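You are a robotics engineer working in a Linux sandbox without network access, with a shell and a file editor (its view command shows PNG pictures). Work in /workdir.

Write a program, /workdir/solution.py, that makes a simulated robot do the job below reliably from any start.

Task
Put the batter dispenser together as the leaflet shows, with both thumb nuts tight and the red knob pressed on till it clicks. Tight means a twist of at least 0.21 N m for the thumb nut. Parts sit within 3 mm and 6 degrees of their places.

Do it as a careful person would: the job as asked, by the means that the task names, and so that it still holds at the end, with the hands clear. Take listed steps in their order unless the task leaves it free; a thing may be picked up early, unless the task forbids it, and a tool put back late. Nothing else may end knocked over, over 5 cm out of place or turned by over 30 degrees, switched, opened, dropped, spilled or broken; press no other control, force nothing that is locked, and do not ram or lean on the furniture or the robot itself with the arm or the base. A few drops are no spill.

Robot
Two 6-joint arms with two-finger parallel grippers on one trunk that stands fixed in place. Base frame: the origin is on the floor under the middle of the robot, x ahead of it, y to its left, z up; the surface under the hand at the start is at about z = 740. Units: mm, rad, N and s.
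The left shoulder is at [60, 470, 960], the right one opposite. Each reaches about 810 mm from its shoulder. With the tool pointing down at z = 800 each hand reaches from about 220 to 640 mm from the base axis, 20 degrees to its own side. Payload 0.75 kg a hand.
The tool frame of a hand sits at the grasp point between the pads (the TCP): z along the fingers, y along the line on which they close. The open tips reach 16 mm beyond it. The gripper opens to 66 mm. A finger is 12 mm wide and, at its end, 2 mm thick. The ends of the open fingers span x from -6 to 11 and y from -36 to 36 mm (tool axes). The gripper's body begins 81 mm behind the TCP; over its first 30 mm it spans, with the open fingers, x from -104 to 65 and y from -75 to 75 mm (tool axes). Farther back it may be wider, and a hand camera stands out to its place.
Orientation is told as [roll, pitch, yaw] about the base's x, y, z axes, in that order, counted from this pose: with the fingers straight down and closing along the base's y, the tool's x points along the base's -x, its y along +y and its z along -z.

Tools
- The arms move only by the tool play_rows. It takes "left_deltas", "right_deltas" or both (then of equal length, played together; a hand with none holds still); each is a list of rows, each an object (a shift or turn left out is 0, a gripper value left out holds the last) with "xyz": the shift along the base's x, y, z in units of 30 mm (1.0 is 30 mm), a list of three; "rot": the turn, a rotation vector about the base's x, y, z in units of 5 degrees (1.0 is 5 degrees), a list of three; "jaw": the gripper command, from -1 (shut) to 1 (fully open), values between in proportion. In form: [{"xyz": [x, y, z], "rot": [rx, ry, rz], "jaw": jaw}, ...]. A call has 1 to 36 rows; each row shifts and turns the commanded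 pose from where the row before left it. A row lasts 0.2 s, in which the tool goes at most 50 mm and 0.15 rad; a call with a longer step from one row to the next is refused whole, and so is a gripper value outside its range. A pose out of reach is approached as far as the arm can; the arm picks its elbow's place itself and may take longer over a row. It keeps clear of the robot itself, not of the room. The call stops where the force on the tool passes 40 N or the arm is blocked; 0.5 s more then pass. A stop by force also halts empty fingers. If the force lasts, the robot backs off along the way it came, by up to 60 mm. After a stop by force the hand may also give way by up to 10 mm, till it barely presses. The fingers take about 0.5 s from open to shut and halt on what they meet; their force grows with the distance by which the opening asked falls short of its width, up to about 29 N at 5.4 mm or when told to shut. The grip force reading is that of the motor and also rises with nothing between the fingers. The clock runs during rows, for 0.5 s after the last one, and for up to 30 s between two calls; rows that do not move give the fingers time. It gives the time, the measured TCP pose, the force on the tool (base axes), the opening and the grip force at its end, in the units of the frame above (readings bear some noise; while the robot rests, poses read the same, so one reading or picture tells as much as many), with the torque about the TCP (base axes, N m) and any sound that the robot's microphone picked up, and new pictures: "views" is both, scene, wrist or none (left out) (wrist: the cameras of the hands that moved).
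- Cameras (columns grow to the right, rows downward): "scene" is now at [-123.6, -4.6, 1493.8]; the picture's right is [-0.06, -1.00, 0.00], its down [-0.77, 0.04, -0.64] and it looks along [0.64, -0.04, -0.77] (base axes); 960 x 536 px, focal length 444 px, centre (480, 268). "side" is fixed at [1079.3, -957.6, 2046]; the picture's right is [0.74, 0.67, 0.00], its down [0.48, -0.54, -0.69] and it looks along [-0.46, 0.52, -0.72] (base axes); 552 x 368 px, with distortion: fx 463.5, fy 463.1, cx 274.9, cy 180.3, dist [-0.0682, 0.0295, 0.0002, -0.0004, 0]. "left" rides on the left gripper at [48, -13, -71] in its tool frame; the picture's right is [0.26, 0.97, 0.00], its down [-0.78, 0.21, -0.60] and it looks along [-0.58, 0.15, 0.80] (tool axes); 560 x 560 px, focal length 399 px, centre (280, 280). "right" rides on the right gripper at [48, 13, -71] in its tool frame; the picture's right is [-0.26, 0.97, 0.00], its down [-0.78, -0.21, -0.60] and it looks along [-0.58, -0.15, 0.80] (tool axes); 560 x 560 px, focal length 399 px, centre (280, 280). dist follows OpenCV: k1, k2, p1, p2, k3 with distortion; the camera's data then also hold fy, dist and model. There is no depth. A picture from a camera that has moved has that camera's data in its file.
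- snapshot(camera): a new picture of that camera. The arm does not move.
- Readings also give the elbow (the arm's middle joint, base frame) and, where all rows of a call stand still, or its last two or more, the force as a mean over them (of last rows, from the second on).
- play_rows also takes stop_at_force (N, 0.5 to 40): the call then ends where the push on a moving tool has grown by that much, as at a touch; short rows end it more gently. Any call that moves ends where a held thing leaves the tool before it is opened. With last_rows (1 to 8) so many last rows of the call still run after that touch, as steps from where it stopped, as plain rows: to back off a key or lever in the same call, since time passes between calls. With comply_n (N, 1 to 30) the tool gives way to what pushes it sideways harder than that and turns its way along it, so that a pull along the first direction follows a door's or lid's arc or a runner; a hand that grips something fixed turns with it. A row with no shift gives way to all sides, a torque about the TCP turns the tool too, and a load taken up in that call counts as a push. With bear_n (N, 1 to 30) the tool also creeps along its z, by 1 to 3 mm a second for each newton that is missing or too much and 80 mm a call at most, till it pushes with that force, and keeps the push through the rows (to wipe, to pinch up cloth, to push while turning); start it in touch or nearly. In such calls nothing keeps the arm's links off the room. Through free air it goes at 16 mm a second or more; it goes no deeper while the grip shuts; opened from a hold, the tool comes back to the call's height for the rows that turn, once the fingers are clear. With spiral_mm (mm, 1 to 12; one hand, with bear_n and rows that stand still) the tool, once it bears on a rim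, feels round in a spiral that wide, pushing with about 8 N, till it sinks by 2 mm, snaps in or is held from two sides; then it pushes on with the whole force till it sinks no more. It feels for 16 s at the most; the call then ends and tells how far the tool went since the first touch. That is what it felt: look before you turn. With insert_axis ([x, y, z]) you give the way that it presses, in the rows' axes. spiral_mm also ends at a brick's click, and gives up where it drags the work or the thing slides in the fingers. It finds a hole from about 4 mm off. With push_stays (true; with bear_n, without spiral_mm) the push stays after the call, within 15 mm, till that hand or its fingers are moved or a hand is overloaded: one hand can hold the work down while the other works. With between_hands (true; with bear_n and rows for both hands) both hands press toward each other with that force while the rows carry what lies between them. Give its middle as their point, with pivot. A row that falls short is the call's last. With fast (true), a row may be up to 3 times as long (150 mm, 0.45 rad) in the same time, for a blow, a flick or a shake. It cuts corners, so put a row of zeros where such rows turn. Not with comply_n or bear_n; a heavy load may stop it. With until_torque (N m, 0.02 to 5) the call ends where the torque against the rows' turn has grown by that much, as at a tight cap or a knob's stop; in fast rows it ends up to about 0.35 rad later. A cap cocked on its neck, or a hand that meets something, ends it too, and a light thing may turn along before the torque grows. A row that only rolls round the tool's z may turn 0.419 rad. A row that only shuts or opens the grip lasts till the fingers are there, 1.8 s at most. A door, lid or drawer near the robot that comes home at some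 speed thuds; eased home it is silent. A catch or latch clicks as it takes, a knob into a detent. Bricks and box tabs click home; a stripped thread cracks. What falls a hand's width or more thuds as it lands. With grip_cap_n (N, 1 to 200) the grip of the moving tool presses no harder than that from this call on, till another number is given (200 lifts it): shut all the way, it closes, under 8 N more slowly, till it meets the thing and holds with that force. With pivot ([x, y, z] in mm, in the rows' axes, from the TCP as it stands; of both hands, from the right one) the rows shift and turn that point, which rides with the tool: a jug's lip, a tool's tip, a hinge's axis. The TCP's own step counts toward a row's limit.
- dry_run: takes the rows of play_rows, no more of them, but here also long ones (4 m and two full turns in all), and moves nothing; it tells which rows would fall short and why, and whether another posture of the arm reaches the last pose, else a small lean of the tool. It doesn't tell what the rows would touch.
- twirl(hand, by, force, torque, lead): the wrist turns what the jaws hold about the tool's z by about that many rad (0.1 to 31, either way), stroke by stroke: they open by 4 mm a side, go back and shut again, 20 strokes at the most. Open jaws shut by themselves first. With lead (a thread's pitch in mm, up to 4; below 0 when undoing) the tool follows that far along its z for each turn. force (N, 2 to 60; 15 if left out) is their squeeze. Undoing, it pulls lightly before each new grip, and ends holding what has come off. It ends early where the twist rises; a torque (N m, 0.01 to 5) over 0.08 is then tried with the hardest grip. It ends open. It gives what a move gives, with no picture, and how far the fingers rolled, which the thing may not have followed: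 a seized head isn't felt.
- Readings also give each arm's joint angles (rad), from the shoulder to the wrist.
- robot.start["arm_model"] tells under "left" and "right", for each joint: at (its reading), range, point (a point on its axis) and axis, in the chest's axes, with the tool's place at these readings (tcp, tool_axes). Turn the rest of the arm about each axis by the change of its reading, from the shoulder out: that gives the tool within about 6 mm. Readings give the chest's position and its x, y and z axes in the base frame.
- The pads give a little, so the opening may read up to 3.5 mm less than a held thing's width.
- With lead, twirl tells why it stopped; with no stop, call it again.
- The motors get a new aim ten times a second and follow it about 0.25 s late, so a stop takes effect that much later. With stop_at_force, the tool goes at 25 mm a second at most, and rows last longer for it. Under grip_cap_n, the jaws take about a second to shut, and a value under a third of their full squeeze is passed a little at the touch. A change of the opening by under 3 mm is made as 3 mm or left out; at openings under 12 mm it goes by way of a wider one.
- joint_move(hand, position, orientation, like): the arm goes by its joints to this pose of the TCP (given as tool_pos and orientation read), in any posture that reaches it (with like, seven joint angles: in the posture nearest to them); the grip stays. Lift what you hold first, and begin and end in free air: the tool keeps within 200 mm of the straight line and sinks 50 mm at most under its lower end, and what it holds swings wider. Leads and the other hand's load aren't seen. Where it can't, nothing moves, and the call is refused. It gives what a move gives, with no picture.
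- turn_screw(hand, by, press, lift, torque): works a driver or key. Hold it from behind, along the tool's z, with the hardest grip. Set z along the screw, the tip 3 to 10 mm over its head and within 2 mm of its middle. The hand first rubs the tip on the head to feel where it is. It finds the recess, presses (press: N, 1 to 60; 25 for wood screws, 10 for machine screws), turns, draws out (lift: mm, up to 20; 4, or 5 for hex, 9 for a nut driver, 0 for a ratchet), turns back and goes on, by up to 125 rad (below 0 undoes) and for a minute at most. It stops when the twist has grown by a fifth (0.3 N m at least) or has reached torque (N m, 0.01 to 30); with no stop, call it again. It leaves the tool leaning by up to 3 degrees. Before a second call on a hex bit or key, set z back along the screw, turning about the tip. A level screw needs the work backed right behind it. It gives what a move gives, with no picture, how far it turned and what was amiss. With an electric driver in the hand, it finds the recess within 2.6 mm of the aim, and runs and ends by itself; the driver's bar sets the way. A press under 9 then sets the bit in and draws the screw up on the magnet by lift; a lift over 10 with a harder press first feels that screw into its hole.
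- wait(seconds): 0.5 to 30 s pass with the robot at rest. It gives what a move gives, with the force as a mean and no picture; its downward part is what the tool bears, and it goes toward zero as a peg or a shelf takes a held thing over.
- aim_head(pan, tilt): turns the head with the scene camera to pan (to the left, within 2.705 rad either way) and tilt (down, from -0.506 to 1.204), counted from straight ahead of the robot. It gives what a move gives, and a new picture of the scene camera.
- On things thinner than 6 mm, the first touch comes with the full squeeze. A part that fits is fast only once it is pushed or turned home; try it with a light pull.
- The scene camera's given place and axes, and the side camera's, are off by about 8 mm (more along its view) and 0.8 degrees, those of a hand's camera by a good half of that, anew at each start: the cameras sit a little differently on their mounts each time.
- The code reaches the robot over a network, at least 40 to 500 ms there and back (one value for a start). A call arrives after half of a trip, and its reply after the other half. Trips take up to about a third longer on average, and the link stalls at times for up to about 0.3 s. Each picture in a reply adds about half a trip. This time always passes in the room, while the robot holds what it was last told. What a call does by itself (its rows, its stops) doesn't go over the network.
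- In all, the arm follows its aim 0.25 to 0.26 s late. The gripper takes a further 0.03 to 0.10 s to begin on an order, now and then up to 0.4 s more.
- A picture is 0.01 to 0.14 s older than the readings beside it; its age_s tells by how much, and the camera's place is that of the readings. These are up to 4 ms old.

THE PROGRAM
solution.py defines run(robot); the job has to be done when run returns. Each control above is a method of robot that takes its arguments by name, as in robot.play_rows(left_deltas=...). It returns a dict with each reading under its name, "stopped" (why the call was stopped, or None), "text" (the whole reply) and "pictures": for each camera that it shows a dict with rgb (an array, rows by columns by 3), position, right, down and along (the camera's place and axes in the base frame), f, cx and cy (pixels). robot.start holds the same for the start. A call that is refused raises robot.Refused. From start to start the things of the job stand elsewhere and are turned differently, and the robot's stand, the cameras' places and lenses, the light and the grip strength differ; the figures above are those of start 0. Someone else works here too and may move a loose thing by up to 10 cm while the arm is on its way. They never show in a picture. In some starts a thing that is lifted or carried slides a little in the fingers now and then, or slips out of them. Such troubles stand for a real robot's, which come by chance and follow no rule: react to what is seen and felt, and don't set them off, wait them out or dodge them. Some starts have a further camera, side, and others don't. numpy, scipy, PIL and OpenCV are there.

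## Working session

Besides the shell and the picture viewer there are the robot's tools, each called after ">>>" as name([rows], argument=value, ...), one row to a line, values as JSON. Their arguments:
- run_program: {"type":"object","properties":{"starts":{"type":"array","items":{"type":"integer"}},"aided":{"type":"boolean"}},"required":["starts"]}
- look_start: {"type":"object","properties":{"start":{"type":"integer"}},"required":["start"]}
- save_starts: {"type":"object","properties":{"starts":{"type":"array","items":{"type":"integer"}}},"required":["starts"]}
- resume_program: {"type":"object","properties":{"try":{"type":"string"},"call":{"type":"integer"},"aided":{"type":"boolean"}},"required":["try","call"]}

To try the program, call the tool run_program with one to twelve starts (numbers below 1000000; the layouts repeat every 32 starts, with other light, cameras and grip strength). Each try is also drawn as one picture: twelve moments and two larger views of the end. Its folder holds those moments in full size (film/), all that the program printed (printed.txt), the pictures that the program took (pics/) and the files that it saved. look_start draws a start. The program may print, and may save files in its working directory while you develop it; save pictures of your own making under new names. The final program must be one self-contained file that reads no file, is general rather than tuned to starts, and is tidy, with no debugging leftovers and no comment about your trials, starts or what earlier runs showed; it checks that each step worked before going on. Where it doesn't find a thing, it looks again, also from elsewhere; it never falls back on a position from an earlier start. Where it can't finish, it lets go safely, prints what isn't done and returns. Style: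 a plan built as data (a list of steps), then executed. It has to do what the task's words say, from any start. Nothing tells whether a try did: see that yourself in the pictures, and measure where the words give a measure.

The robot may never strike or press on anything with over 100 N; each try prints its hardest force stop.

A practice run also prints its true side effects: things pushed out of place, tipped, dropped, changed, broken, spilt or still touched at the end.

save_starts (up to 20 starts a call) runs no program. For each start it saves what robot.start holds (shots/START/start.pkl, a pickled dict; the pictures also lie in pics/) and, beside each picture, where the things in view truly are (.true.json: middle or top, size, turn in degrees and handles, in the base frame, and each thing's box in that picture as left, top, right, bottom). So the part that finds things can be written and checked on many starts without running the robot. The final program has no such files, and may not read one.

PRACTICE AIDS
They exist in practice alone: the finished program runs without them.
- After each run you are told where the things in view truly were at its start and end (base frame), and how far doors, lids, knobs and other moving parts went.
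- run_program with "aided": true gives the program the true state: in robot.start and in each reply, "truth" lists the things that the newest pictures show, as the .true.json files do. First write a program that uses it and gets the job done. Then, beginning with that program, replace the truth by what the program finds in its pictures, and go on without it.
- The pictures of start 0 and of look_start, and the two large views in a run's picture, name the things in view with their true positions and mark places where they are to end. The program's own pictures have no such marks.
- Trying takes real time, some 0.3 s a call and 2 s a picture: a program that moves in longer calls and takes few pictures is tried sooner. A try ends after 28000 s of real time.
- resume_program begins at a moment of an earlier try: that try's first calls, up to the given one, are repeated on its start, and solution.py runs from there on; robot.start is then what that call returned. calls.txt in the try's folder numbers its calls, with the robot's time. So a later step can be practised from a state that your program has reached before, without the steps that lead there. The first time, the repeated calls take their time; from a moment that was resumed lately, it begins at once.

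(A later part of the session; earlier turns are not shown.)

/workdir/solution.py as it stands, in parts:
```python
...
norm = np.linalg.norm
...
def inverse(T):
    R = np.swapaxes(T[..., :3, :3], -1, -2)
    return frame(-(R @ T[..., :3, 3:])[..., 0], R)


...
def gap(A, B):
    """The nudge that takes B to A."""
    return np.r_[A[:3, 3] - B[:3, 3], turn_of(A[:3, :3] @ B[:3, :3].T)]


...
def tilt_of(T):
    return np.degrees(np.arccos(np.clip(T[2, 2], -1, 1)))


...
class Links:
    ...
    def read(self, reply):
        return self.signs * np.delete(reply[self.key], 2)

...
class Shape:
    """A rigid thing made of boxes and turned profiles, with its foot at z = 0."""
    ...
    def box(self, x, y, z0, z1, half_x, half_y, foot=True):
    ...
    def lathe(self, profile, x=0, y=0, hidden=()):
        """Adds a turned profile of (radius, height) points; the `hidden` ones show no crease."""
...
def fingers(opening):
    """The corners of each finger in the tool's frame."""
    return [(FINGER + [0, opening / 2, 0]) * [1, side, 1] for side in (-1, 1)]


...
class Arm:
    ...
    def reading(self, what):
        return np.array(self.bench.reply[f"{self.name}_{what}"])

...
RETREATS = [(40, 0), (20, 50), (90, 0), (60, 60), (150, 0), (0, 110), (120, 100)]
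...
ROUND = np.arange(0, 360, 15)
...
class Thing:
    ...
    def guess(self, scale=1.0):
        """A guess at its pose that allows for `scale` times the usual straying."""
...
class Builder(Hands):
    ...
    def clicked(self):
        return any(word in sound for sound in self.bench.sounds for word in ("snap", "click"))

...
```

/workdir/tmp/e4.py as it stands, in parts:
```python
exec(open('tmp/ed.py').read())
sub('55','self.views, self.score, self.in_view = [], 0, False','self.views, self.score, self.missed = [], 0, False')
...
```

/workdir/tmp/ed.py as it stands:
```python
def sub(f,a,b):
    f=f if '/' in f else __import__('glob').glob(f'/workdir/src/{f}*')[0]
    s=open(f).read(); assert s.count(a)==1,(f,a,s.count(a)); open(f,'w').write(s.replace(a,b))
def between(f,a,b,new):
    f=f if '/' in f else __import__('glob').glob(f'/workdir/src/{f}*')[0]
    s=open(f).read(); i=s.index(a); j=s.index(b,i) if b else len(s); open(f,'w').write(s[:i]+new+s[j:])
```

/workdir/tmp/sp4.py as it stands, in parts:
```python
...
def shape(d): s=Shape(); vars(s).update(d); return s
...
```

```bash
cd /workdir; cat src/20_shape.py src/35_calib.py; python3 -m pyflakes solution.py 2>&1 | head
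```

```text
# ---------------------------------------------------------------- shapes

class Shape:
    """A rigid thing made of boxes and turned profiles, with its foot at z = 0."""

    def __init__(self, colour=None):
        self.colour = colour
        self.lines, self.circles, self.cones, self.boxes = [], [], [], []
        self.skin = np.zeros((0, 3))

    def loop(self, x, y, z, half_x, half_y):
        """Draws a level rectangle."""
        corners = [(x + a * half_x, y + b * half_y, z) for a, b in [(-1, -1), (1, -1), (1, 1), (-1, 1)]]
        self.lines += list(zip(corners, corners[1:] + corners[:1]))
        return self

    def circle(self, x, y, z, radius):
        """Draws a level circle."""
        self.circles.append((x, y, z, radius, 0, 1, 0, -1))
        return self

    def box(self, x, y, z0, z1, half_x, half_y, foot=True):
        self.loop(x, y, z1, half_x, half_y)
        if foot:
            self.loop(x, y, z0, half_x, half_y)
            self.lines += [(corner, corner[:2] + (z1,)) for corner, _ in self.lines[-4:]]
        low, high = np.array([x - half_x, y - half_y, z0]), np.array([x + half_x, y + half_y, z1])
        self.boxes.append((low, high))
        points = grid(*[np.linspace(a, b, int((b - a) / 4) + 2) for a, b in zip(low, high)])
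        self.skin = np.vstack([self.skin, points[((points == low) | (points == high)).any(1)]])
        return self

    def lathe(self, profile, x=0, y=0, hidden=()):
        """Adds a turned profile of (radius, height) points; the `hidden` ones show no crease."""
        profile = np.array(profile, float)
        normals = unit(np.diff(profile, axis=0))[:, ::-1] * [1, -1]
        for i, (radius, z) in enumerate(profile):
            before, after = normals[max(i - 1, 0)], normals[min(i, len(normals) - 1)]
            if radius == 0 or i in hidden:
                continue
            if 0 < i < len(normals) and before @ after > 0.85:
                self.circles.append((x, y, z, radius, *before, *after))
            else:
                self.circle(x, y, z, radius)
        for a, b in zip(profile, profile[1:]):
            self.cones.append((x, y, *a, *b))
            for radius, z in np.linspace(a, b, int(norm(b - a) / 4) + 2):
                angle = np.linspace(0, 2 * np.pi, int(radius * 1.5) + 4, endpoint=False)
                ring = np.c_[x + radius * np.cos(angle), y + radius * np.sin(angle), z + 0 * angle]
                self.skin = np.vstack([self.skin, ring])
        return self

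    def plus(self, other, offset):
        """A new shape: this one and the other, shifted by `offset`."""
        both, (dx, dy, dz) = Shape(self.colour), offset
        both.lines = self.lines + [np.add(line, offset) for line in other.lines]
        both.boxes = self.boxes + [np.add(box, offset) for box in other.boxes]
        both.circles = self.circles + [(x + dx, y + dy, z + dz, *rest) for x, y, z, *rest in other.circles]
        both.cones = self.cones + [np.add(cone, (dx, dy, 0, dz, 0, dz)) for cone in other.cones]
        both.skin = np.vstack([self.skin, other.skin + offset])
        return both

    @cached_property
    def middle(self):
        return (self.skin.min(0) + self.skin.max(0)) / 2

    @cached_property
    def radius(self):
        return norm(self.skin - self.middle, axis=1).max()

    @cached_property
    def corners(self):
        """A thinned-out skin."""
        return self.skin[np.unique(np.round(self.skin / 9), axis=0, return_index=True)[1]]

    @cached_property
    def length(self):
        """About how long its edges are in all."""
        return (sum(norm(np.subtract(a, b)) for a, b in self.lines) + sum(6.3 * c[3] for c in self.circles)
                + sum(2 * abs(c[5] - c[3]) for c in self.cones))

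    def outline(self, eye, step):
        """Points on the edges that can be seen from `eye`, and the edges' directions there."""
        lines = list(self.lines)
        for x, y, r0, z0, r1, z1 in self.cones:
            if z0 != z1:
                reach = (r0 + (r1 - r0) * (eye[2] - z0) / (z1 - z0)) / (np.hypot(eye[0] - x, eye[1] - y) + 1e-6)
                for side in (-1, 1) if abs(reach) < 1 else ():
                    angle = np.arctan2(eye[1] - y, eye[0] - x) + side * np.arccos(reach)
                    c, s = np.cos(angle), np.sin(angle)
                    lines.append([(x + r0 * c, y + r0 * s, z0), (x + r1 * c, y + r1 * s, z1)])
        points, ways = [], []
        for a, b in np.array(lines, float).reshape(-1, 2, 3):
            n = max(1, round(norm(b - a) / step))
            points.append(a + (np.arange(n)[:, None] + 0.5) / n * (b - a))
            ways.append(np.tile(unit(b - a), (n, 1)))
        for x, y, z, radius, r0, z0, r1, z1 in self.circles:
            angle = np.linspace(0, 2 * np.pi, max(8, round(2 * np.pi * radius / step)), endpoint=False)
            out = np.c_[np.cos(angle), np.sin(angle), 0 * angle]
            ring = (x, y, z) + radius * out
            across, above = ((eye - ring) * out).sum(1), eye[2] - z
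            rim = (across * r0 + above * z0) * (across * r1 + above * z1) < 0
            points.append(ring[rim])
            ways.append(np.cross(UP, out[rim]))
        points, ways = np.vstack(points), np.vstack(ways)
        seen = ~self.hides(points, eye) & (norm(np.cross(ways, unit(eye - points)), axis=1) > 0.2)
        return points[seen], ways[seen]

    def hides(self, points, eye):
        """Which of the points this shape hides from `eye`."""
        far = norm(eye - points, axis=1)
        way = (eye - points) / far[:, None]
        hit = np.zeros(len(points), bool)
        with np.errstate(all="ignore"):
            for low, high in self.boxes:
                a, b = (low + 0.1 - points) / way, (high - 0.1 - points) / way
                enter, leave = np.minimum(a, b).max(1), np.maximum(a, b).min(1)
                hit |= (leave > enter) & (leave > 0) & (enter < far)
            for x, y, r0, z0, r1, z1 in self.cones:
                flat = points[:, :2] - (x, y)
                if z0 == z1:
                    t = (z0 - points[:, 2]) / way[:, 2]
                    radius = norm(flat + t[:, None] * way[:, :2], axis=1)
                    hit |= (t > 0.5) & (t < far) & ((radius - r0) * (radius - r1) < 0)
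                    continue
                slope = (r1 - r0) / (z1 - z0)
                radius = r0 + slope * (points[:, 2] - z0)
                a = (way[:, :2] ** 2).sum(1) - (slope * way[:, 2]) ** 2
                b = (flat * way[:, :2]).sum(1) - radius * slope * way[:, 2]
                root = np.sqrt(b * b - a * ((flat ** 2).sum(1) - radius ** 2))
                for t in ((root - b) / a, (-root - b) / a):
                    z = points[:, 2] + t * way[:, 2]
                    hit |= (t > 0.5) & (t < far) & ((z - z0) * (z - z1) < 0)
        return hit

# ---------------------------------------------------------------- calibration

def shared_spots(a, b):
    """Rays, each in its camera's axes, to up to 60 spots that two views share."""
    (u, marks_a), (v, marks_b) = a.features(), b.features()
    if min(len(u), len(v)) < 12:
        return np.zeros((0, 6))
    distance = np.sqrt(np.maximum(2 - 2 * marks_a @ marks_b.T, 0))
    best, second = np.partition(distance, 1)[:, :2].T
    match = distance.argmin(1)
    keep = (best < 0.8 * second) & (distance.argmin(0)[match] == np.arange(len(u)))
    u, v, base = u[keep], v[match[keep]], a.eye - b.eye
    keep = abs(np.cross(a.rays(u), b.rays(v)) @ base) < 0.2 * norm(base) + 15
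    u, v = u[keep], v[keep]
    if len(u) < 12 or norm(base) < 30:
        return np.zeros((0, 6))
    good = cv2.findEssentialMat((u - a.centre) / a.f, (v - b.centre) / b.f, np.eye(3), cv2.RANSAC, 0.999, 1 / a.f)[1]
    if good is None or good.sum() < max(12, 0.35 * len(u)):
        return np.zeros((0, 6))
    rays = np.c_[a.rays(u) @ a.camera[:3, :3], b.rays(v) @ b.camera[:3, :3]][good[:, 0] > 0]
    return rays[np.random.default_rng(0).permutation(len(rays))[:60]]


def calibrate(views, arms):
    """Finds the arms' errors (see Arm.error) under which the two rays to each spot meet."""
    found = [(i, j, shared_spots(views[i], views[j])) for i in range(len(views)) for j in range(i)]
    one, two = np.repeat([pair[:2] for pair in found], [len(pair[2]) for pair in found], 0).T
    rays = np.vstack([pair[2] for pair in found])
    spread = np.tile(Arm.ERROR_SPREAD, len(arms))

    def misses(x):
        for arm, error in zip(arms, x.reshape(len(arms), -1)):
            arm.error = error.copy()
        poses = np.array([view.arm.camera(view.joints[view.arm], view.mount) for view in views])
        a = (poses[one, :3, :3] @ rays[:, :3, None])[..., 0]
        b = (poses[two, :3, :3] @ rays[:, 3:, None])[..., 0]
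        base = poses[one, :3, 3] - poses[two, :3, 3]
        across_a, across_b = np.cross(base, a), np.cross(base, b)
        return views[0].f * (across_a * b).sum(1) / np.hypot(norm(across_a, axis=1), norm(across_b, axis=1))

    x = np.concatenate([arm.error for arm in arms])
    for scale in (20, 12, 8, 5, 3, 2, 1.5, 1, 0.7, 0.7, 0.7):
        miss = misses(x)
        J = np.stack([(misses(x + 1e-3 * step) - miss) / 1e-3 for step in np.eye(len(x))], 1)
        weight = 0.1 / max(1, scale) ** 2 / (1 + (miss / scale) ** 2)
        H = J.T @ (weight[:, None] * J) + np.diag(spread ** -2)
        x = x - np.linalg.solve(H, J.T @ (weight * miss) + x / spread ** 2)
    misses(x)
    for view in views:
        view.locate()
python3.13: No module named pyflakes
```

```bash
cd /workdir; cp solution.py tmp/before_wrap.py; awk 'length>125{print FNR": "$0}' solution.py
```

```text
307:     shape = Shape("teal").box(0, 0, 0, 14, 94.4, 54.2, foot=False).lathe([(31, 14), (31, 18.2), (27.6, 18.2), (27.6, 14)], hidden=(0, 3))
426:         self.other_fingers = [ConvexHull(carry(self.tools[other], corners)).equations for corners in fingers(self.openings[other])]
639:         strayed = np.concatenate([guess.moved for guess in guesses] + [view.shift - first for view, first in zip(loose, firsts)])
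721:     far = [view.edge_distance(at, 0 * at + at[-1] - at[0]) * norm(view.eye - axis[0]) / view.f for view, at in zip(views, lines)]
1064:         aims = [(0, goal)] + [(k, arm.joints(raised(ends[k], up) @ frame([0, 0, -back]))) for up, back in RETREATS for k in (0, 1)]
1117:     def __init__(self, shape, width, grips, usual, fallen, stable, turns=ROUND, flips=False, force=200, spare=14, rock=(1, 1)):
1157:     """A guess for a thing lying about: good to `shift` mm, `rise` mm in height, and turns that move its ends by `tilt` mm."""
1358: SURVEY = [(300, 300, 965, -10, 0, 0), (240, 300, 965, -75, -30, 0), (240, 360, 965, 60, -15, 60), (300, 120, 965, 105, -30, 0),
1360:           (400, 140, 965, -50, 15, 0), (540, 240, 965, -90, -15, 0), (480, 120, 965, 60, -15, 0), (540, 240, 1000, 60, -15, 0),
1440:         found = [pair for kind in dict.fromkeys(t.kind for t in things) for pair in self.candidates(kind, views, spots, fallen)]
1644:         spots = chain(wish, (spot for rest in np.vstack(thing.kind.stable) for spot in self.free_spots(thing, rest, clutter)[:12]))
1869:         return seen and norm(off[:2]) < aside and -seat.sinks - 4 < off[2] < above and tilt_of(turned @ inverse(thing.world)) < 14
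2053:         while not self.clicked() and arm.reading("force")[2] - unloaded < 36 and gap(T, arm.tool)[2] < 12 and gap(T, aim)[2] < 90:
```

```bash
cd /workdir; python3 - <<'E'
exec(open('tmp/ed.py').read())
sub('25','''    shape = Shape("teal").box(0, 0, 0, 14, 94.4, 54.2, foot=False).lathe([(31, 14), (31, 18.2), (27.6, 18.2), (27.6, 14)], hidden=(0, 3))
''','''    shape = Shape("teal").box(0, 0, 0, 14, 94.4, 54.2, foot=False)
    shape.lathe([(31, 14), (31, 18.2), (27.6, 18.2), (27.6, 14)], hidden=(0, 3))
''')
sub('30',"corners)).equations for corners in fingers(self.openings[other])]","corners)).equations\n                              for corners in fingers(self.openings[other])]")
sub('32',"[guess.moved for guess in guesses] + [view.shift - first","[guess.moved for guess in guesses]\n                                 + [view.shift - first")
sub('32',"/ view.f for view, at in zip(views, lines)]","/ view.f\n           for view, at in zip(views, lines)]")
sub('50',"-back]))) for up, back in RETREATS","-back])))\n                              for up, back in RETREATS")
sub('55',"stable, turns=ROUND, flips=False,","stable,\n                 turns=ROUND, flips=False,")
sub('55','''"""A guess for a thing lying about: good to `shift` mm, `rise` mm in height, and turns that move its ends by `tilt` mm."""''','''"""A guess for a thing lying about: good to `shift` mm, `rise` mm in height, and `tilt` mm at its ends."""''')
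between('65','SURVEY = [','AREAS =','''SURVEY = [(300, 300, 965, -10, 0, 0), (240, 300, 965, -75, -30, 0), (240, 360, 965, 60, -15, 60),
          (300, 120, 965, 105, -30, 0), (240, 120, 965, 0, 40, 0), (240, 0, 965, 30, 40, 0),
          (300, 60, 965, -20, 10, 0), (300, 0, 965, -75, -10, 0), (400, 140, 965, -50, 15, 0),
          (540, 240, 965, -90, -15, 0), (480, 120, 965, 60, -15, 0), (540, 240, 1000, 60, -15, 0),
          (540, 360, 965, -120, 40, 0), (540, 420, 965, -120, -15, 30), (300, 360, 965, -60, 40, 0)]
''')
sub('65',"for t in things) for pair in self.candidates","for t in things)\n                 for pair in self.candidates")
sub('70',"np.vstack(thing.kind.stable) for spot in self.free_spots","np.vstack(thing.kind.stable)\n                             for spot in self.free_spots")
sub('80',"        return seen and norm(off[:2]) < aside and -seat.sinks - 4 < off[2] < above and tilt_of(turned @ inverse(thing.world)) < 14","        return (seen and norm(off[:2]) < aside and -seat.sinks - 4 < off[2] < above\n                and tilt_of(turned @ inverse(thing.world)) < 14)")
sub('80','''        while not self.clicked() and arm.reading("force")[2] - unloaded < 36 and gap(T, arm.tool)[2] < 12 and gap(T, aim)[2] < 90:''','''        while (not self.clicked() and arm.reading("force")[2] - unloaded < 36
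               and gap(T, arm.tool)[2] < 12 and gap(T, aim)[2] < 90):''')
E
python3 final.py; python3 - <<'E'
import ast,difflib
a,b=(ast.unparse(ast.parse(open(f).read())).split('\n') for f in('/workdir/tmp/before_wrap.py','/workdir/solution.py'))
print('\n'.join(l[:170] for l in difflib.unified_diff(a,b,n=0,lineterm='')))
E
grep -n "#" solution.py | grep -v "# -----" | cut -c1-170; grep -n -i "start \|trial\|truth\|\brun\b" solution.py | cut -c1-150; tail -32 solution.py; rm -rf tmp/src_047; cp -r src tmp/src_047; cp solution.py tmp/final_047.py
```

```text
2178 lines; longest 125 ; over 125: 0
--- 
+++ 
@@ -275 +275,2 @@
-    shape = Shape('teal').box(0, 0, 0, 14, 94.4, 54.2, foot=False).lathe([(31, 14), (31, 18.2), (27.6, 18.2), (27.6, 14)], hidden=(0, 3))
+    shape = Shape('teal').box(0, 0, 0, 14, 94.4, 54.2, foot=False)
+    shape.lathe([(31, 14), (31, 18.2), (27.6, 18.2), (27.6, 14)], hidden=(0, 3))
@@ -1036 +1037 @@
-    """A guess for a thing lying about: good to `shift` mm, `rise` mm in height, and turns that move its ends by `tilt` mm."""
+    """A guess for a thing lying about: good to `shift` mm, `rise` mm in height, and `tilt` mm at its ends."""
298:RACK = (310, -25, 750)  # where the bar is kept
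299:SPAN = 78.0  # from the base's middle to a post
300:STUDS, ROD_SEAT = [(SPAN, 0, 177), (-SPAN, 0, 177)], (0, 0, 56)  # in the base's frame
301:NUT_TIGHT = 166.8  # the height in that frame of a nut that lies on the bar
302:ROD_TIP, KNOB_TOP = (0, 0, 134), (0, 0, 147)  # in the rod's frame
303:SPRING_TOP, STUD_FOOT = (0, 0, 29.5), 137  # in the frames of the spring and of a post
988:GUARD = 14  # the robot itself keeps its arms about this far apart
1362:# Poses of the left tool (x, y, z, heading, lean, roll), mirrored for the right, that between
1363:# them show the whole table and work every joint through its range.
1694:SNUG = 0.14  # N m; a nut that runs freely takes less
1695:SQUEEZE = 28  # N; fingers that grip harder may drag the base round rather than slip on a tight nut
675:    for start in (guess, plain):
874:        start = last = self.q
1479:            start = [] if thing.last_seen is None else [np.r_[thing.last_seen[:2], TABLE]]
1480:            areas = start + sorted(AREAS, key=lambda area: sum(norm(area - place) for place in start))
1547:        take = self.strain(arm, start @ kind.grips, kind.opening, clutter, 30) + kind.costs
1943:                    merit = count / 2 - costs[start:start + count].max() - slant * lean
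1944:                    best = max(best, (merit, arm, row[start:start + count]), key=lambda choice: choice[0])
2010:        """Brings an open hand to the start of the best stroke on a nut; gives the arm and the stroke."""
2105:        """Gets the hands clear after trouble; to start `afresh`, what they hold is set down."""
2174:def run(robot):
    ("put the red ring on the rod", Builder.mount, RING_SEAT),
    ("lay the bar over the rod and the studs", Builder.mount, BAR_SEAT),
    ("set the first thumb nut on", Builder.mount, NUT_SEATS[0]),
    ("screw the first thumb nut down", Builder.screw_down, NUT_SEATS[0]),
    ("set the second thumb nut on", Builder.mount, NUT_SEATS[1]),
    ("screw the second thumb nut down", Builder.screw_down, NUT_SEATS[1]),
    ("tighten the second thumb nut", Builder.tighten, NUT_SEATS[1], TORQUE),
    ("tighten the first thumb nut", Builder.tighten, NUT_SEATS[0], TORQUE),
    ("set the red knob on the rod", Builder.mount, KNOB_SEAT),
    ("press the knob till it clicks", Builder.press, KNOB_SEAT),
    ("see that the red ring is still in the middle", Builder.centre_ring, RING_SEAT, 1.6),
]


def attempt(builder, label, action, *arguments):
    """Tries a step of the plan until it works; tells whether it did."""
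    for count in range(6):
        try:
            if count:
                builder.recover(afresh=count % 2 == 0)
            action(builder, *arguments)
            return True
        except (Trouble, ValueError) as trouble:
            print(f"Trying to {label}: {trouble}.")
    return False


def run(robot):
    builder = Builder(robot)
    left = list(dropwhile(lambda step: attempt(builder, *step), PLAN))
    builder.stand_clear()
    print("Not done: " + "; ".join(step[0] for step in left) + "." if left else "The dispenser is put together.")
```

>>> run_program(starts=[325,330,336,343,345,349,350,351,352,366,373,380], aided=false)

```text
start 325: the program ran to its end; ended at 2786 s after 993 calls; force stops 0; side effects: none; picture: runs/047_start325/film.png
truly, at the start (base frame, mm): dispenser base middle [476.0, -35.0, 759.0], turned -87.0 degrees; drip catcher middle [453.0, 313.0, 757.0], turned -108.0 degrees; square post middle [580.0, -195.0, 829.0], turned -90.0 degrees; square post middle [580.0, -270.0, 829.0], turned -90.0 degrees; batter funnel middle [555.0, 185.0, 800.0], turned -90.0 degrees; valve rod middle [485.0, -270.0, 815.0], turned -90.0 degrees; coil spring middle [442.0, -260.0, 763.0], turned 146.0 degrees; portion ring middle [329.0, -327.0, 753.0], turned -9.0 degrees; bridge bar middle [362.0, -17.0, 754.0], turned -90.0 degrees; thumb nut middle [306.0, -3.0, 748.0], turned 13.0 degrees; thumb nut middle [427.0, 106.0, 756.0], turned -107.0 degrees; lift knob middle [317.0, -169.0, 757.0], turned 154.0 degrees
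truly, at the end (base frame, mm): dispenser base middle [477.0, -35.0, 759.0], turned -87.0 degrees; drip catcher middle [477.0, -35.0, 767.0], turned -75.0 degrees; square post middle [472.0, 43.0, 835.0], turned 2.0 degrees; square post middle [480.0, -112.0, 835.0], turned -89.0 degrees; batter funnel middle [477.0, -35.0, 846.0], turned -87.0 degrees; valve rod middle [477.0, -35.0, 863.0], turned -41.0 degrees; coil spring middle [477.0, -36.0, 883.0], turned -146.0 degrees; portion ring middle [479.0, -36.0, 877.0], turned 129.0 degrees; bridge bar middle [476.0, -35.0, 903.0], turned -87.0 degrees; thumb nut middle [480.0, -112.0, 915.0], turned -52.0 degrees; thumb nut middle [472.0, 43.0, 915.0], turned 149.0 degrees; lift knob middle [476.0, -35.0, 930.0], turned 27.0 degrees; number ball middle [365.0, 420.0, 762.0], turned -90.0 degrees; number ball middle [365.0, 365.0, 762.0], turned -90.0 degrees; number ball middle [365.0, 475.0, 762.0], turned -90.0 degrees; number ball middle [420.0, 392.0, 762.0], turned -90.0 degrees
The dispenser is put together.

start 330: the program ran to its end; ended at 3235 s after 1123 calls; force stops 0; side effects: none; picture: runs/047_start330/film.png
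truly, at the start (base frame, mm): dispenser base middle [495.0, -89.0, 759.0], turned 170.0 degrees; drip catcher middle [416.0, 255.0, 753.0], turned -8.0 degrees; square post middle [580.0, -245.0, 829.0], turned -90.0 degrees; square post middle [580.0, -320.0, 829.0], turned -90.0 degrees; batter funnel middle [506.0, 141.0, 800.0], turned 171.0 degrees; valve rod middle [485.0, -320.0, 815.0], turned -90.0 degrees; coil spring middle [311.0, -278.0, 755.0], turned -154.0 degrees; portion ring middle [663.0, -344.0, 749.0], turned -26.0 degrees; bridge bar middle [355.0, -73.0, 754.0], turned -94.0 degrees; thumb nut middle [474.0, 34.0, 748.0], turned -130.0 degrees; thumb nut middle [332.0, 66.0, 756.0], turned -146.0 degrees; lift knob middle [436.0, -256.0, 759.0], turned 20.0 degrees; number ball middle [365.0, 315.0, 762.0], turned -90.0 degrees; number ball middle [420.0, 342.0, 762.0], turned -90.0 degrees; batter dispenser leaflet middle [741.0, -75.0, 873.0], turned -90.0 degrees; number ball middle [365.0, 370.0, 762.0], turned -90.0 degrees
truly, at the end (base frame, mm): dispenser base middle [495.0, -89.0, 759.0], turned 170.0 degrees; drip catcher middle [495.0, -90.0, 767.0], turned 43.0 degrees; square post middle [418.0, -75.0, 835.0], turned -12.0 degrees; square post middle [571.0, -103.0, 835.0], turned -12.0 degrees; batter funnel middle [494.0, -89.0, 846.0], turned 169.0 degrees; valve rod middle [495.0, -89.0, 863.0], turned -49.0 degrees; coil spring middle [495.0, -89.0, 883.0], turned 104.0 degrees; portion ring middle [494.0, -90.0, 877.0], turned -7.0 degrees; bridge bar middle [494.0, -89.0, 903.0], turned -11.0 degrees; thumb nut middle [418.0, -75.0, 915.0], turned 151.0 degrees; thumb nut middle [571.0, -103.0, 915.0], turned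 154.0 degrees; lift knob middle [495.0, -89.0, 930.0], turned 21.0 degrees; number ball middle [365.0, 425.0, 762.0], turned -90.0 degrees; number ball middle [365.0, 370.0, 762.0], turned -90.0 degrees; number ball middle [365.0, 315.0, 762.0], turned -90.0 degrees; number ball middle [420.0, 397.0, 762.0], turned -90.0 degrees
Trying to set the cup in the low ring: the fingers missed the cup.
Trying to lay the bar over the rod and the studs: the right arm was stopped on its way.
Trying to lay the bar over the rod and the studs: the bar slipped from the fingers.
The dispenser is put together.

start 336: the program ran to its end; ended at 3016 s after 1108 calls; force stops 0; side effects: none; picture: runs/047_start336/film.png
truly, at the start (base frame, mm): dispenser base middle [522.0, -57.0, 759.0], turned -26.0 degrees; drip catcher middle [407.0, 85.0, 758.0], turned 4.0 degrees; square post middle [580.0, -195.0, 829.0], turned -90.0 degrees; square post middle [580.0, -270.0, 829.0], turned -90.0 degrees; batter funnel middle [555.0, 185.0, 800.0], turned -90.0 degrees; valve rod middle [485.0, -270.0, 815.0], turned -90.0 degrees; coil spring middle [389.0, -189.0, 763.0], turned 162.0 degrees; portion ring middle [329.0, -232.0, 757.0], turned 15.0 degrees; bridge bar middle [326.0, -27.0, 744.0], turned -91.0 degrees; thumb nut middle [319.0, 284.0, 748.0], turned -13.0 degrees; thumb nut middle [310.0, 140.0, 748.0], turned 77.0 degrees; lift knob middle [445.0, -220.0, 759.0], turned 174.0 degrees; batter dispenser leaflet middle [741.0, -25.0, 873.0], turned -90.0 degrees
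truly, at the end (base frame, mm): dispenser base middle [522.0, -57.0, 759.0], turned -27.0 degrees; drip catcher middle [523.0, -56.0, 767.0], turned -7.0 degrees; square post middle [452.0, -22.0, 835.0], turned -28.0 degrees; square post middle [592.0, -92.0, 835.0], turned -27.0 degrees; batter funnel middle [521.0, -57.0, 846.0], turned -26.0 degrees; valve rod middle [521.0, -57.0, 863.0], turned -101.0 degrees; coil spring middle [520.0, -57.0, 883.0], turned -134.0 degrees; portion ring middle [520.0, -56.0, 877.0], turned -42.0 degrees; bridge bar middle [521.0, -57.0, 903.0], turned -27.0 degrees; thumb nut middle [452.0, -22.0, 915.0], turned -171.0 degrees; thumb nut middle [592.0, -92.0, 915.0], turned 39.0 degrees; lift knob middle [521.0, -57.0, 930.0], turned 146.0 degrees; hand wheel middle [360.0, 630.0, 765.0], turned -90.0 degrees; upper globe half middle [560.0, 405.0, 785.0], turned -90.0 degrees; draw globe base middle [490.0, 630.0, 752.0], turned -90.0 degrees
The dispenser is put together.

start 343: the program ran to its end; ended at 3265 s after 1074 calls; force stops 0; side effects: none; picture: runs/047_start343/film.png
truly, at the start (base frame, mm): dispenser base middle [436.0, -134.0, 759.0], turned -71.0 degrees; drip catcher middle [388.0, 182.0, 758.0], turned 86.0 degrees; square post middle [530.0, -295.0, 829.0], turned -90.0 degrees; square post middle [530.0, -370.0, 829.0], turned -90.0 degrees; batter funnel middle [505.0, 85.0, 800.0], turned -90.0 degrees; valve rod middle [435.0, -370.0, 815.0], turned -90.0 degrees; coil spring middle [487.0, -287.0, 763.0], turned 170.0 degrees; portion ring middle [572.0, -403.0, 757.0], turned -159.0 degrees; bridge bar middle [303.0, -117.0, 754.0], turned -89.0 degrees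; thumb nut middle [255.0, -9.0, 748.0], turned -96.0 degrees; thumb nut middle [355.0, 56.0, 756.0], turned -7.0 degrees; lift knob middle [402.0, -298.0, 759.0], turned -95.0 degrees; number ball middle [315.0, 265.0, 762.0], turned -90.0 degrees; number ball middle [370.0, 293.0, 762.0], turned -90.0 degrees; batter dispenser leaflet middle [688.0, -136.0, 873.0], turned -90.0 degrees; number ball middle [315.0, 320.0, 762.0], turned -90.0 degrees
truly, at the end (base frame, mm): dispenser base middle [436.0, -134.0, 759.0], turned -71.0 degrees; drip catcher middle [437.0, -135.0, 767.0], turned -31.0 degrees; square post middle [411.0, -60.0, 835.0], turned -73.0 degrees; square post middle [461.0, -208.0, 835.0], turned -73.0 degrees; batter funnel middle [435.0, -135.0, 846.0], turned -71.0 degrees; valve rod middle [435.0, -134.0, 863.0], turned -71.0 degrees; coil spring middle [434.0, -135.0, 883.0], turned 144.0 degrees; portion ring middle [435.0, -134.0, 877.0], turned -83.0 degrees; bridge bar middle [435.0, -135.0, 903.0], turned -71.0 degrees; thumb nut middle [461.0, -208.0, 915.0], turned -119.0 degrees; thumb nut middle [411.0, -60.0, 915.0], turned -52.0 degrees; lift knob middle [435.0, -134.0, 930.0], turned -78.0 degrees; number ball middle [315.0, 375.0, 762.0], turned -90.0 degrees; number ball middle [315.0, 320.0, 762.0], turned -90.0 degrees; number ball middle [370.0, 348.0, 762.0], turned -90.0 degrees; hand wheel middle [310.0, 530.0, 765.0], turned -90.0 degrees
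The dispenser is put together.

start 345: the program ran to its end; ended at 3486 s after 1086 calls; force stops 0; side effects: none; picture: runs/047_start345/film.png
truly, at the start (base frame, mm): dispenser base middle [440.0, 25.0, 759.0], turned -90.0 degrees; drip catcher middle [341.0, 212.0, 761.0], turned 97.0 degrees; square post middle [530.0, -145.0, 829.0], turned -90.0 degrees; square post middle [530.0, -220.0, 829.0], turned -90.0 degrees; batter funnel middle [505.0, 235.0, 800.0], turned -90.0 degrees; valve rod middle [435.0, -220.0, 815.0], turned -90.0 degrees; coil spring middle [253.0, -167.0, 747.0], turned -89.0 degrees; portion ring middle [537.0, -3.0, 749.0], turned 31.0 degrees; bridge bar middle [335.0, 18.0, 752.0], turned -93.0 degrees; thumb nut middle [314.0, 359.0, 748.0], turned -12.0 degrees; thumb nut middle [261.0, -20.0, 748.0], turned 167.0 degrees; lift knob middle [361.0, -130.0, 759.0], turned 64.0 degrees; number ball middle [315.0, 415.0, 762.0], turned -90.0 degrees; number ball middle [370.0, 442.0, 762.0], turned -90.0 degrees; batter dispenser leaflet middle [691.0, 25.0, 873.0], turned -90.0 degrees; number ball middle [315.0, 470.0, 762.0], turned -90.0 degrees
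truly, at the end (base frame, mm): dispenser base middle [440.0, 25.0, 759.0], turned -90.0 degrees; drip catcher middle [441.0, 24.0, 767.0], turned 54.0 degrees; square post middle [440.0, 103.0, 835.0], turned -1.0 degrees; square post middle [439.0, -53.0, 835.0], turned -2.0 degrees; batter funnel middle [440.0, 24.0, 846.0], turned -90.0 degrees; valve rod middle [441.0, 24.0, 863.0], turned -24.0 degrees; portion ring middle [442.0, 24.0, 877.0], turned -14.0 degrees; bridge bar middle [441.0, 24.0, 903.0], turned -90.0 degrees; thumb nut middle [441.0, 103.0, 915.0], turned -123.0 degrees; thumb nut middle [439.0, -53.0, 915.0], turned 150.0 degrees; lift knob middle [441.0, 24.0, 930.0], turned 124.0 degrees; number ball middle [315.0, 415.0, 762.0], turned -90.0 degrees; number ball middle [315.0, 470.0, 762.0], turned -90.0 degrees; number ball middle [370.0, 442.0, 762.0], turned -90.0 degrees; number ball middle [315.0, 525.0, 762.0], turned -90.0 degrees; number ball middle [370.0, 497.0, 762.0], turned -90.0 degrees
The dispenser is put together.

start 349: the program ran to its end; ended at 2944 s after 1089 calls; force stops 0; side effects: none; picture: runs/047_start349/film.png
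truly, at the start (base frame, mm): dispenser base middle [440.0, -75.0, 759.0], turned -90.0 degrees; drip catcher middle [369.0, 72.0, 761.0], turned 45.0 degrees; square post middle [530.0, -245.0, 829.0], turned -90.0 degrees; square post middle [530.0, -320.0, 829.0], turned -90.0 degrees; batter funnel middle [480.0, 168.0, 800.0], turned 90.0 degrees; valve rod middle [435.0, -320.0, 815.0], turned -90.0 degrees; coil spring middle [485.0, -217.0, 763.0], turned 49.0 degrees; portion ring middle [393.0, -375.0, 754.0], turned 35.0 degrees; bridge bar middle [343.0, -77.0, 749.0], turned -86.0 degrees; thumb nut middle [362.0, 180.0, 756.0], turned 132.0 degrees; thumb nut middle [390.0, 250.0, 748.0], turned -57.0 degrees; lift knob middle [545.0, -26.0, 751.0], turned 138.0 degrees; number ball middle [315.0, 315.0, 762.0], turned -90.0 degrees; batter dispenser leaflet middle [691.0, -75.0, 873.0], turned -90.0 degrees; number ball middle [370.0, 342.0, 762.0], turned -90.0 degrees; number ball middle [315.0, 370.0, 762.0], turned -90.0 degrees
truly, at the end (base frame, mm): dispenser base middle [440.0, -73.0, 759.0], turned -90.0 degrees; drip catcher middle [441.0, -72.0, 767.0], turned 45.0 degrees; square post middle [439.0, 5.0, 835.0], turned 0.0 degrees; square post middle [440.0, -151.0, 835.0], turned -91.0 degrees; batter funnel middle [440.0, -73.0, 846.0], turned 90.0 degrees; valve rod middle [440.0, -73.0, 863.0], turned -59.0 degrees; coil spring middle [440.0, -72.0, 883.0], turned 23.0 degrees; portion ring middle [439.0, -73.0, 877.0], turned 175.0 degrees; bridge bar middle [440.0, -73.0, 903.0], turned -89.0 degrees; thumb nut middle [440.0, -151.0, 915.0], turned 150.0 degrees; thumb nut middle [439.0, 5.0, 915.0], turned -92.0 degrees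; lift knob middle [440.0, -73.0, 930.0], turned 132.0 degrees; number ball middle [315.0, 425.0, 762.0], turned -90.0 degrees; number ball middle [315.0, 370.0, 762.0], turned -90.0 degrees; number ball middle [370.0, 397.0, 762.0], turned -90.0 degrees; number ball middle [315.0, 315.0, 762.0], turned -90.0 degrees
The dispenser is put together.

start 350: the program ran to its end; ended at 2956 s after 1057 calls; force stops 0; side effects: none; picture: runs/047_start350/film.png
truly, at the start (base frame, mm): dispenser base middle [458.0, -90.0, 759.0], turned -139.0 degrees; drip catcher middle [403.0, 110.0, 761.0], turned 16.0 degrees; square post middle [530.0, -245.0, 829.0], turned -90.0 degrees; square post middle [530.0, -320.0, 829.0], turned -90.0 degrees; batter funnel middle [505.0, 135.0, 800.0], turned -90.0 degrees; valve rod middle [435.0, -320.0, 815.0], turned -90.0 degrees; coil spring middle [324.0, 42.0, 755.0], turned 70.0 degrees; portion ring middle [263.0, -77.0, 749.0], turned -174.0 degrees; bridge bar middle [310.0, -75.0, 754.0], turned -90.0 degrees; thumb nut middle [289.0, 234.0, 754.0], turned -4.0 degrees; thumb nut middle [265.0, 92.0, 751.0], turned -111.0 degrees; lift knob middle [490.0, -293.0, 759.0], turned -84.0 degrees; number ball middle [315.0, 315.0, 762.0], turned -90.0 degrees; number ball middle [370.0, 343.0, 762.0], turned -90.0 degrees; number ball middle [315.0, 370.0, 762.0], turned -90.0 degrees; batter dispenser leaflet middle [691.0, -122.0, 873.0], turned -90.0 degrees
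truly, at the end (base frame, mm): dispenser base middle [458.0, -90.0, 759.0], turned -140.0 degrees; drip catcher middle [458.0, -90.0, 767.0], turned -33.0 degrees; square post middle [517.0, -40.0, 835.0], turned -50.0 degrees; square post middle [399.0, -140.0, 835.0], turned -51.0 degrees; batter funnel middle [458.0, -91.0, 846.0], turned -139.0 degrees; valve rod middle [458.0, -90.0, 863.0], turned -65.0 degrees; coil spring middle [458.0, -90.0, 883.0], turned 13.0 degrees; portion ring middle [458.0, -90.0, 877.0], turned 70.0 degrees; bridge bar middle [458.0, -91.0, 903.0], turned -139.0 degrees; thumb nut middle [517.0, -40.0, 915.0], turned 135.0 degrees; thumb nut middle [399.0, -140.0, 915.0], turned -61.0 degrees; lift knob middle [458.0, -90.0, 930.0], turned -89.0 degrees; number ball middle [315.0, 425.0, 762.0], turned -90.0 degrees; number ball middle [315.0, 370.0, 762.0], turned -90.0 degrees; number ball middle [370.0, 398.0, 762.0], turned -90.0 degrees; number ball middle [315.0, 315.0, 762.0], turned -90.0 degrees
Trying to put the red ring on the rod: the ring is no longer where it was.
The dispenser is put together.

start 351: the program ran to its end; ended at 3147 s after 1049 calls; force stops 0; side effects: none; picture: runs/047_start351/film.png
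truly, at the start (base frame, mm): dispenser base middle [469.0, -27.0, 759.0], turned -84.0 degrees; drip catcher middle [258.0, 111.0, 758.0], turned -177.0 degrees; square post middle [530.0, -195.0, 829.0], turned -90.0 degrees; square post middle [530.0, -270.0, 829.0], turned -90.0 degrees; batter funnel middle [467.0, 216.0, 800.0], turned -161.0 degrees; valve rod middle [435.0, -270.0, 815.0], turned -90.0 degrees; coil spring middle [377.0, -69.0, 755.0], turned 96.0 degrees; portion ring middle [253.0, -68.0, 749.0], turned 174.0 degrees; bridge bar middle [310.0, -25.0, 754.0], turned -90.0 degrees; thumb nut middle [369.0, 4.0, 748.0], turned -74.0 degrees; thumb nut middle [251.0, 177.0, 748.0], turned 63.0 degrees; lift knob middle [504.0, -323.0, 757.0], turned -60.0 degrees; number ball middle [315.0, 365.0, 762.0], turned -90.0 degrees; batter dispenser leaflet middle [691.0, -25.0, 873.0], turned -90.0 degrees; number ball middle [370.0, 392.0, 762.0], turned -90.0 degrees
truly, at the end (base frame, mm): dispenser base middle [469.0, -27.0, 759.0], turned -84.0 degrees; drip catcher middle [469.0, -28.0, 767.0], turned -51.0 degrees; square post middle [461.0, 51.0, 835.0], turned 5.0 degrees; square post middle [476.0, -104.0, 835.0], turned -86.0 degrees; batter funnel middle [468.0, -26.0, 846.0], turned 96.0 degrees; valve rod middle [468.0, -26.0, 863.0], turned -25.0 degrees; coil spring middle [468.0, -26.0, 883.0], turned -178.0 degrees; portion ring middle [469.0, -26.0, 877.0], turned 104.0 degrees; bridge bar middle [469.0, -26.0, 903.0], turned -85.0 degrees; thumb nut middle [476.0, -104.0, 915.0], turned -91.0 degrees; thumb nut middle [461.0, 51.0, 915.0], turned 93.0 degrees; lift knob middle [468.0, -26.0, 930.0], turned 47.0 degrees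; number ball middle [315.0, 420.0, 762.0], turned -90.0 degrees; number ball middle [315.0, 365.0, 762.0], turned -90.0 degrees; number ball middle [315.0, 475.0, 762.0], turned -90.0 degrees; number ball middle [370.0, 392.0, 762.0], turned -90.0 degrees
The dispenser is put together.

start 352: the program ran to its end; ended at 3397 s after 1133 calls; force stops 0; side effects: none; picture: runs/047_start352/film.png
truly, at the start (base frame, mm): dispenser base middle [470.0, -31.0, 759.0], turned 127.0 degrees; drip catcher middle [387.0, 275.0, 759.0], turned -148.0 degrees; square post middle [530.0, -195.0, 829.0], turned -90.0 degrees; square post middle [530.0, -270.0, 829.0], turned -90.0 degrees; batter funnel middle [505.0, 185.0, 800.0], turned -90.0 degrees; valve rod middle [435.0, -270.0, 815.0], turned -90.0 degrees; coil spring middle [270.0, -338.0, 747.0], turned 139.0 degrees; portion ring middle [457.0, -326.0, 753.0], turned -40.0 degrees; bridge bar middle [335.0, -17.0, 751.0], turned -90.0 degrees; thumb nut middle [271.0, 40.0, 748.0], turned -58.0 degrees; thumb nut middle [400.0, 150.0, 756.0], turned 156.0 degrees; lift knob middle [263.0, -66.0, 751.0], turned 173.0 degrees; batter dispenser leaflet middle [691.0, -25.0, 873.0], turned -90.0 degrees; number ball middle [315.0, 365.0, 762.0], turned -90.0 degrees
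truly, at the end (base frame, mm): dispenser base middle [470.0, -31.0, 759.0], turned 127.0 degrees; drip catcher middle [470.0, -32.0, 767.0], turned 101.0 degrees; square post middle [423.0, 31.0, 835.0], turned -53.0 degrees; square post middle [517.0, -93.0, 835.0], turned -54.0 degrees; batter funnel middle [470.0, -31.0, 846.0], turned -53.0 degrees; portion ring middle [470.0, -32.0, 877.0], turned 82.0 degrees; bridge bar middle [470.0, -31.0, 903.0], turned 127.0 degrees; thumb nut middle [517.0, -93.0, 915.0], turned -139.0 degrees; thumb nut middle [423.0, 31.0, 915.0], turned 34.0 degrees; lift knob middle [470.0, -31.0, 930.0], turned 93.0 degrees; number ball middle [315.0, 420.0, 762.0], turned -90.0 degrees; number ball middle [315.0, 365.0, 762.0], turned -90.0 degrees; number ball middle [315.0, 475.0, 762.0], turned -90.0 degrees; upper globe half middle [510.0, 405.0, 785.0], turned -90.0 degrees; hand wheel middle [310.0, 630.0, 765.0], turned -90.0 degrees; draw globe base middle [440.0, 630.0, 752.0], turned -90.0 degrees
Trying to lay the bar over the rod and the studs: the fingers missed the bar.
The dispenser is put together.

start 366: the program ran to its end; ended at 3151 s after 1106 calls; force stops 0; side effects: none; picture: runs/047_start366/film.png
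truly, at the start (base frame, mm): dispenser base middle [512.0, 87.0, 759.0], turned -138.0 degrees; drip catcher middle [395.0, 301.0, 761.0], turned -101.0 degrees; square post middle [580.0, -95.0, 829.0], turned -90.0 degrees; square post middle [580.0, -170.0, 829.0], turned -90.0 degrees; batter funnel middle [555.0, 331.0, 800.0], turned -99.0 degrees; valve rod middle [485.0, -170.0, 815.0], turned -90.0 degrees; coil spring middle [524.0, -214.0, 763.0], turned 78.0 degrees; portion ring middle [518.0, -42.0, 754.0], turned 169.0 degrees; bridge bar middle [332.0, 68.0, 750.0], turned -90.0 degrees; thumb nut middle [331.0, 296.0, 756.0], turned -99.0 degrees; thumb nut middle [422.0, 228.0, 756.0], turned -25.0 degrees; lift knob middle [302.0, -121.0, 751.0], turned -11.0 degrees
truly, at the end (base frame, mm): dispenser base middle [512.0, 87.0, 759.0], turned -139.0 degrees; drip catcher middle [513.0, 87.0, 767.0], turned -60.0 degrees; square post middle [570.0, 139.0, 835.0], turned 40.0 degrees; square post middle [453.0, 36.0, 835.0], turned -141.0 degrees; batter funnel middle [511.0, 87.0, 846.0], turned -138.0 degrees; valve rod middle [511.0, 87.0, 863.0], turned -157.0 degrees; coil spring middle [511.0, 87.0, 883.0], turned 84.0 degrees; portion ring middle [512.0, 86.0, 877.0], turned -172.0 degrees; bridge bar middle [512.0, 87.0, 903.0], turned 41.0 degrees; thumb nut middle [453.0, 36.0, 915.0], turned -86.0 degrees; thumb nut middle [570.0, 139.0, 915.0], turned -22.0 degrees; lift knob middle [511.0, 87.0, 930.0], turned -33.0 degrees; upper globe half middle [560.0, 505.0, 785.0], turned -90.0 degrees; hand wheel middle [360.0, 730.0, 765.0], turned -90.0 degrees
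Trying to set the first thumb nut on: the nut is no longer where it was.
Trying to see that the red ring is still in the middle: no hand can get there.
Trying to see that the red ring is still in the middle: no hand can get there.
Trying to see that the red ring is still in the middle: no hand can get there.
Trying to see that the red ring is still in the middle: no hand can get there.
Trying to see that the red ring is still in the middle: no hand can get there.
Trying to see that the red ring is still in the middle: no hand can get there.
Not done: see that the red ring is still in the middle.

start 373: the program ran to its end; ended at 2896 s after 992 calls; force stops 0; side effects: none; picture: runs/047_start373/film.png
truly, at the start (base frame, mm): dispenser base middle [453.0, 119.0, 759.0], turned -85.0 degrees; drip catcher middle [265.0, 394.0, 759.0], turned 86.0 degrees; square post middle [530.0, -45.0, 829.0], turned -90.0 degrees; square post middle [530.0, -120.0, 829.0], turned -90.0 degrees; batter funnel middle [505.0, 335.0, 800.0], turned -90.0 degrees; valve rod middle [435.0, -120.0, 815.0], turned -90.0 degrees; coil spring middle [544.0, 145.0, 755.0], turned -154.0 degrees; portion ring middle [343.0, -50.0, 757.0], turned -80.0 degrees; bridge bar middle [310.0, 132.0, 754.0], turned -92.0 degrees; thumb nut middle [249.0, 69.0, 748.0], turned -122.0 degrees; thumb nut middle [416.0, 283.0, 756.0], turned -105.0 degrees; lift knob middle [322.0, -178.0, 756.0], turned 91.0 degrees; batter dispenser leaflet middle [691.0, 125.0, 873.0], turned -90.0 degrees; number ball middle [315.0, 515.0, 762.0], turned -90.0 degrees
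truly, at the end (base frame, mm): dispenser base middle [453.0, 119.0, 759.0], turned -85.0 degrees; drip catcher middle [453.0, 118.0, 767.0], turned 137.0 degrees; square post middle [446.0, 196.0, 835.0], turned -87.0 degrees; square post middle [460.0, 41.0, 835.0], turned -87.0 degrees; batter funnel middle [454.0, 118.0, 846.0], turned -85.0 degrees; valve rod middle [454.0, 118.0, 863.0], turned -41.0 degrees; portion ring middle [454.0, 118.0, 877.0], turned -43.0 degrees; bridge bar middle [454.0, 119.0, 903.0], turned -85.0 degrees; thumb nut middle [460.0, 41.0, 915.0], turned -174.0 degrees; thumb nut middle [446.0, 196.0, 915.0], turned 139.0 degrees; lift knob middle [454.0, 118.0, 930.0], turned -128.0 degrees; number ball middle [315.0, 515.0, 762.0], turned -90.0 degrees; number ball middle [370.0, 542.0, 762.0], turned -90.0 degrees; number ball middle [315.0, 570.0, 762.0], turned -90.0 degrees; number ball middle [370.0, 597.0, 762.0], turned -90.0 degrees; number ball middle [315.0, 625.0, 762.0], turned -90.0 degrees
The dispenser is put together.

start 380: the program ran to its end; ended at 2803 s after 1013 calls; force stops 0; side effects: none; picture: runs/047_start380/film.png
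truly, at the start (base frame, mm): dispenser base middle [415.0, -135.0, 759.0], turned 78.0 degrees; drip catcher middle [252.0, 112.0, 757.0], turned 54.0 degrees; square post middle [530.0, -295.0, 829.0], turned -90.0 degrees; square post middle [530.0, -370.0, 829.0], turned -90.0 degrees; batter funnel middle [505.0, 85.0, 800.0], turned -90.0 degrees; valve rod middle [435.0, -370.0, 815.0], turned -90.0 degrees; coil spring middle [240.0, -318.0, 755.0], turned 1.0 degrees; portion ring middle [522.0, -170.0, 749.0], turned 82.0 degrees; bridge bar middle [310.0, -125.0, 754.0], turned -90.0 degrees; thumb nut middle [386.0, 51.0, 756.0], turned -171.0 degrees; thumb nut middle [326.0, 105.0, 756.0], turned -134.0 degrees; lift knob middle [253.0, -180.0, 751.0], turned 109.0 degrees; number ball middle [315.0, 265.0, 762.0], turned -90.0 degrees; number ball middle [370.0, 293.0, 762.0], turned -90.0 degrees; batter dispenser leaflet middle [691.0, -125.0, 873.0], turned -90.0 degrees; number ball middle [315.0, 320.0, 762.0], turned -90.0 degrees
truly, at the end (base frame, mm): dispenser base middle [415.0, -135.0, 759.0], turned 78.0 degrees; drip catcher middle [416.0, -135.0, 767.0], turned -3.0 degrees; square post middle [432.0, -59.0, 835.0], turned -14.0 degrees; square post middle [398.0, -212.0, 835.0], turned -14.0 degrees; batter funnel middle [415.0, -136.0, 846.0], turned -102.0 degrees; valve rod middle [415.0, -136.0, 863.0], turned -72.0 degrees; coil spring middle [416.0, -137.0, 883.0], turned -35.0 degrees; portion ring middle [416.0, -136.0, 877.0], turned 175.0 degrees; bridge bar middle [415.0, -136.0, 903.0], turned 78.0 degrees; thumb nut middle [398.0, -212.0, 915.0], turned 157.0 degrees; thumb nut middle [432.0, -59.0, 915.0],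 turned -176.0 degrees; lift knob middle [415.0, -136.0, 930.0], turned 98.0 degrees; number ball middle [315.0, 375.0, 762.0], turned -90.0 degrees; number ball middle [315.0, 320.0, 762.0], turned -90.0 degrees; number ball middle [370.0, 348.0, 762.0], turned -90.0 degrees; hand wheel middle [310.0, 530.0, 765.0], turned -90.0 degrees
The dispenser is put together.
```

```bash
cd /workdir; cmp solution.py tmp/final_047.py && echo same; ls runs/047_start330 runs/047_start330/film; grep -v "play_rows$\|snapshot$" runs/047_start330/calls.txt | head; python3 - <<'E'
import cv2,glob,numpy as np
ims=[]
for r in sorted(glob.glob('/workdir/runs/047_*')):
    F=sorted(glob.glob(r+'/pics/*.png'),key=lambda f:int(f.split('/')[-1].split('_')[0]))
    im=cv2.resize(cv2.imread(F[-1])[::-1,::-1],(400,400),interpolation=cv2.INTER_AREA); im=(255*(im/255.)**.75).astype(np.uint8)
    cv2.putText(im,r[-3:],(5,20),0,.7,(0,255,0),2); ims.append(im)
cv2.imwrite('/workdir/tmp/m.png',np.vstack([np.hstack(ims[i:i+4]) for i in(0,4,8)]))
E
```

```text
same
runs/047_start330:
calls.txt
film
film.png
pics
printed.txt
solution.py

runs/047_start330/film:
00_0s.png
01_53s.png
02_126s.png
03_304s.png
04_487s.png
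05_761s.png
06_1096s.png
07_1350s.png
08_1680s.png
09_2185s.png
10_2688s.png
11_3235s.png
```

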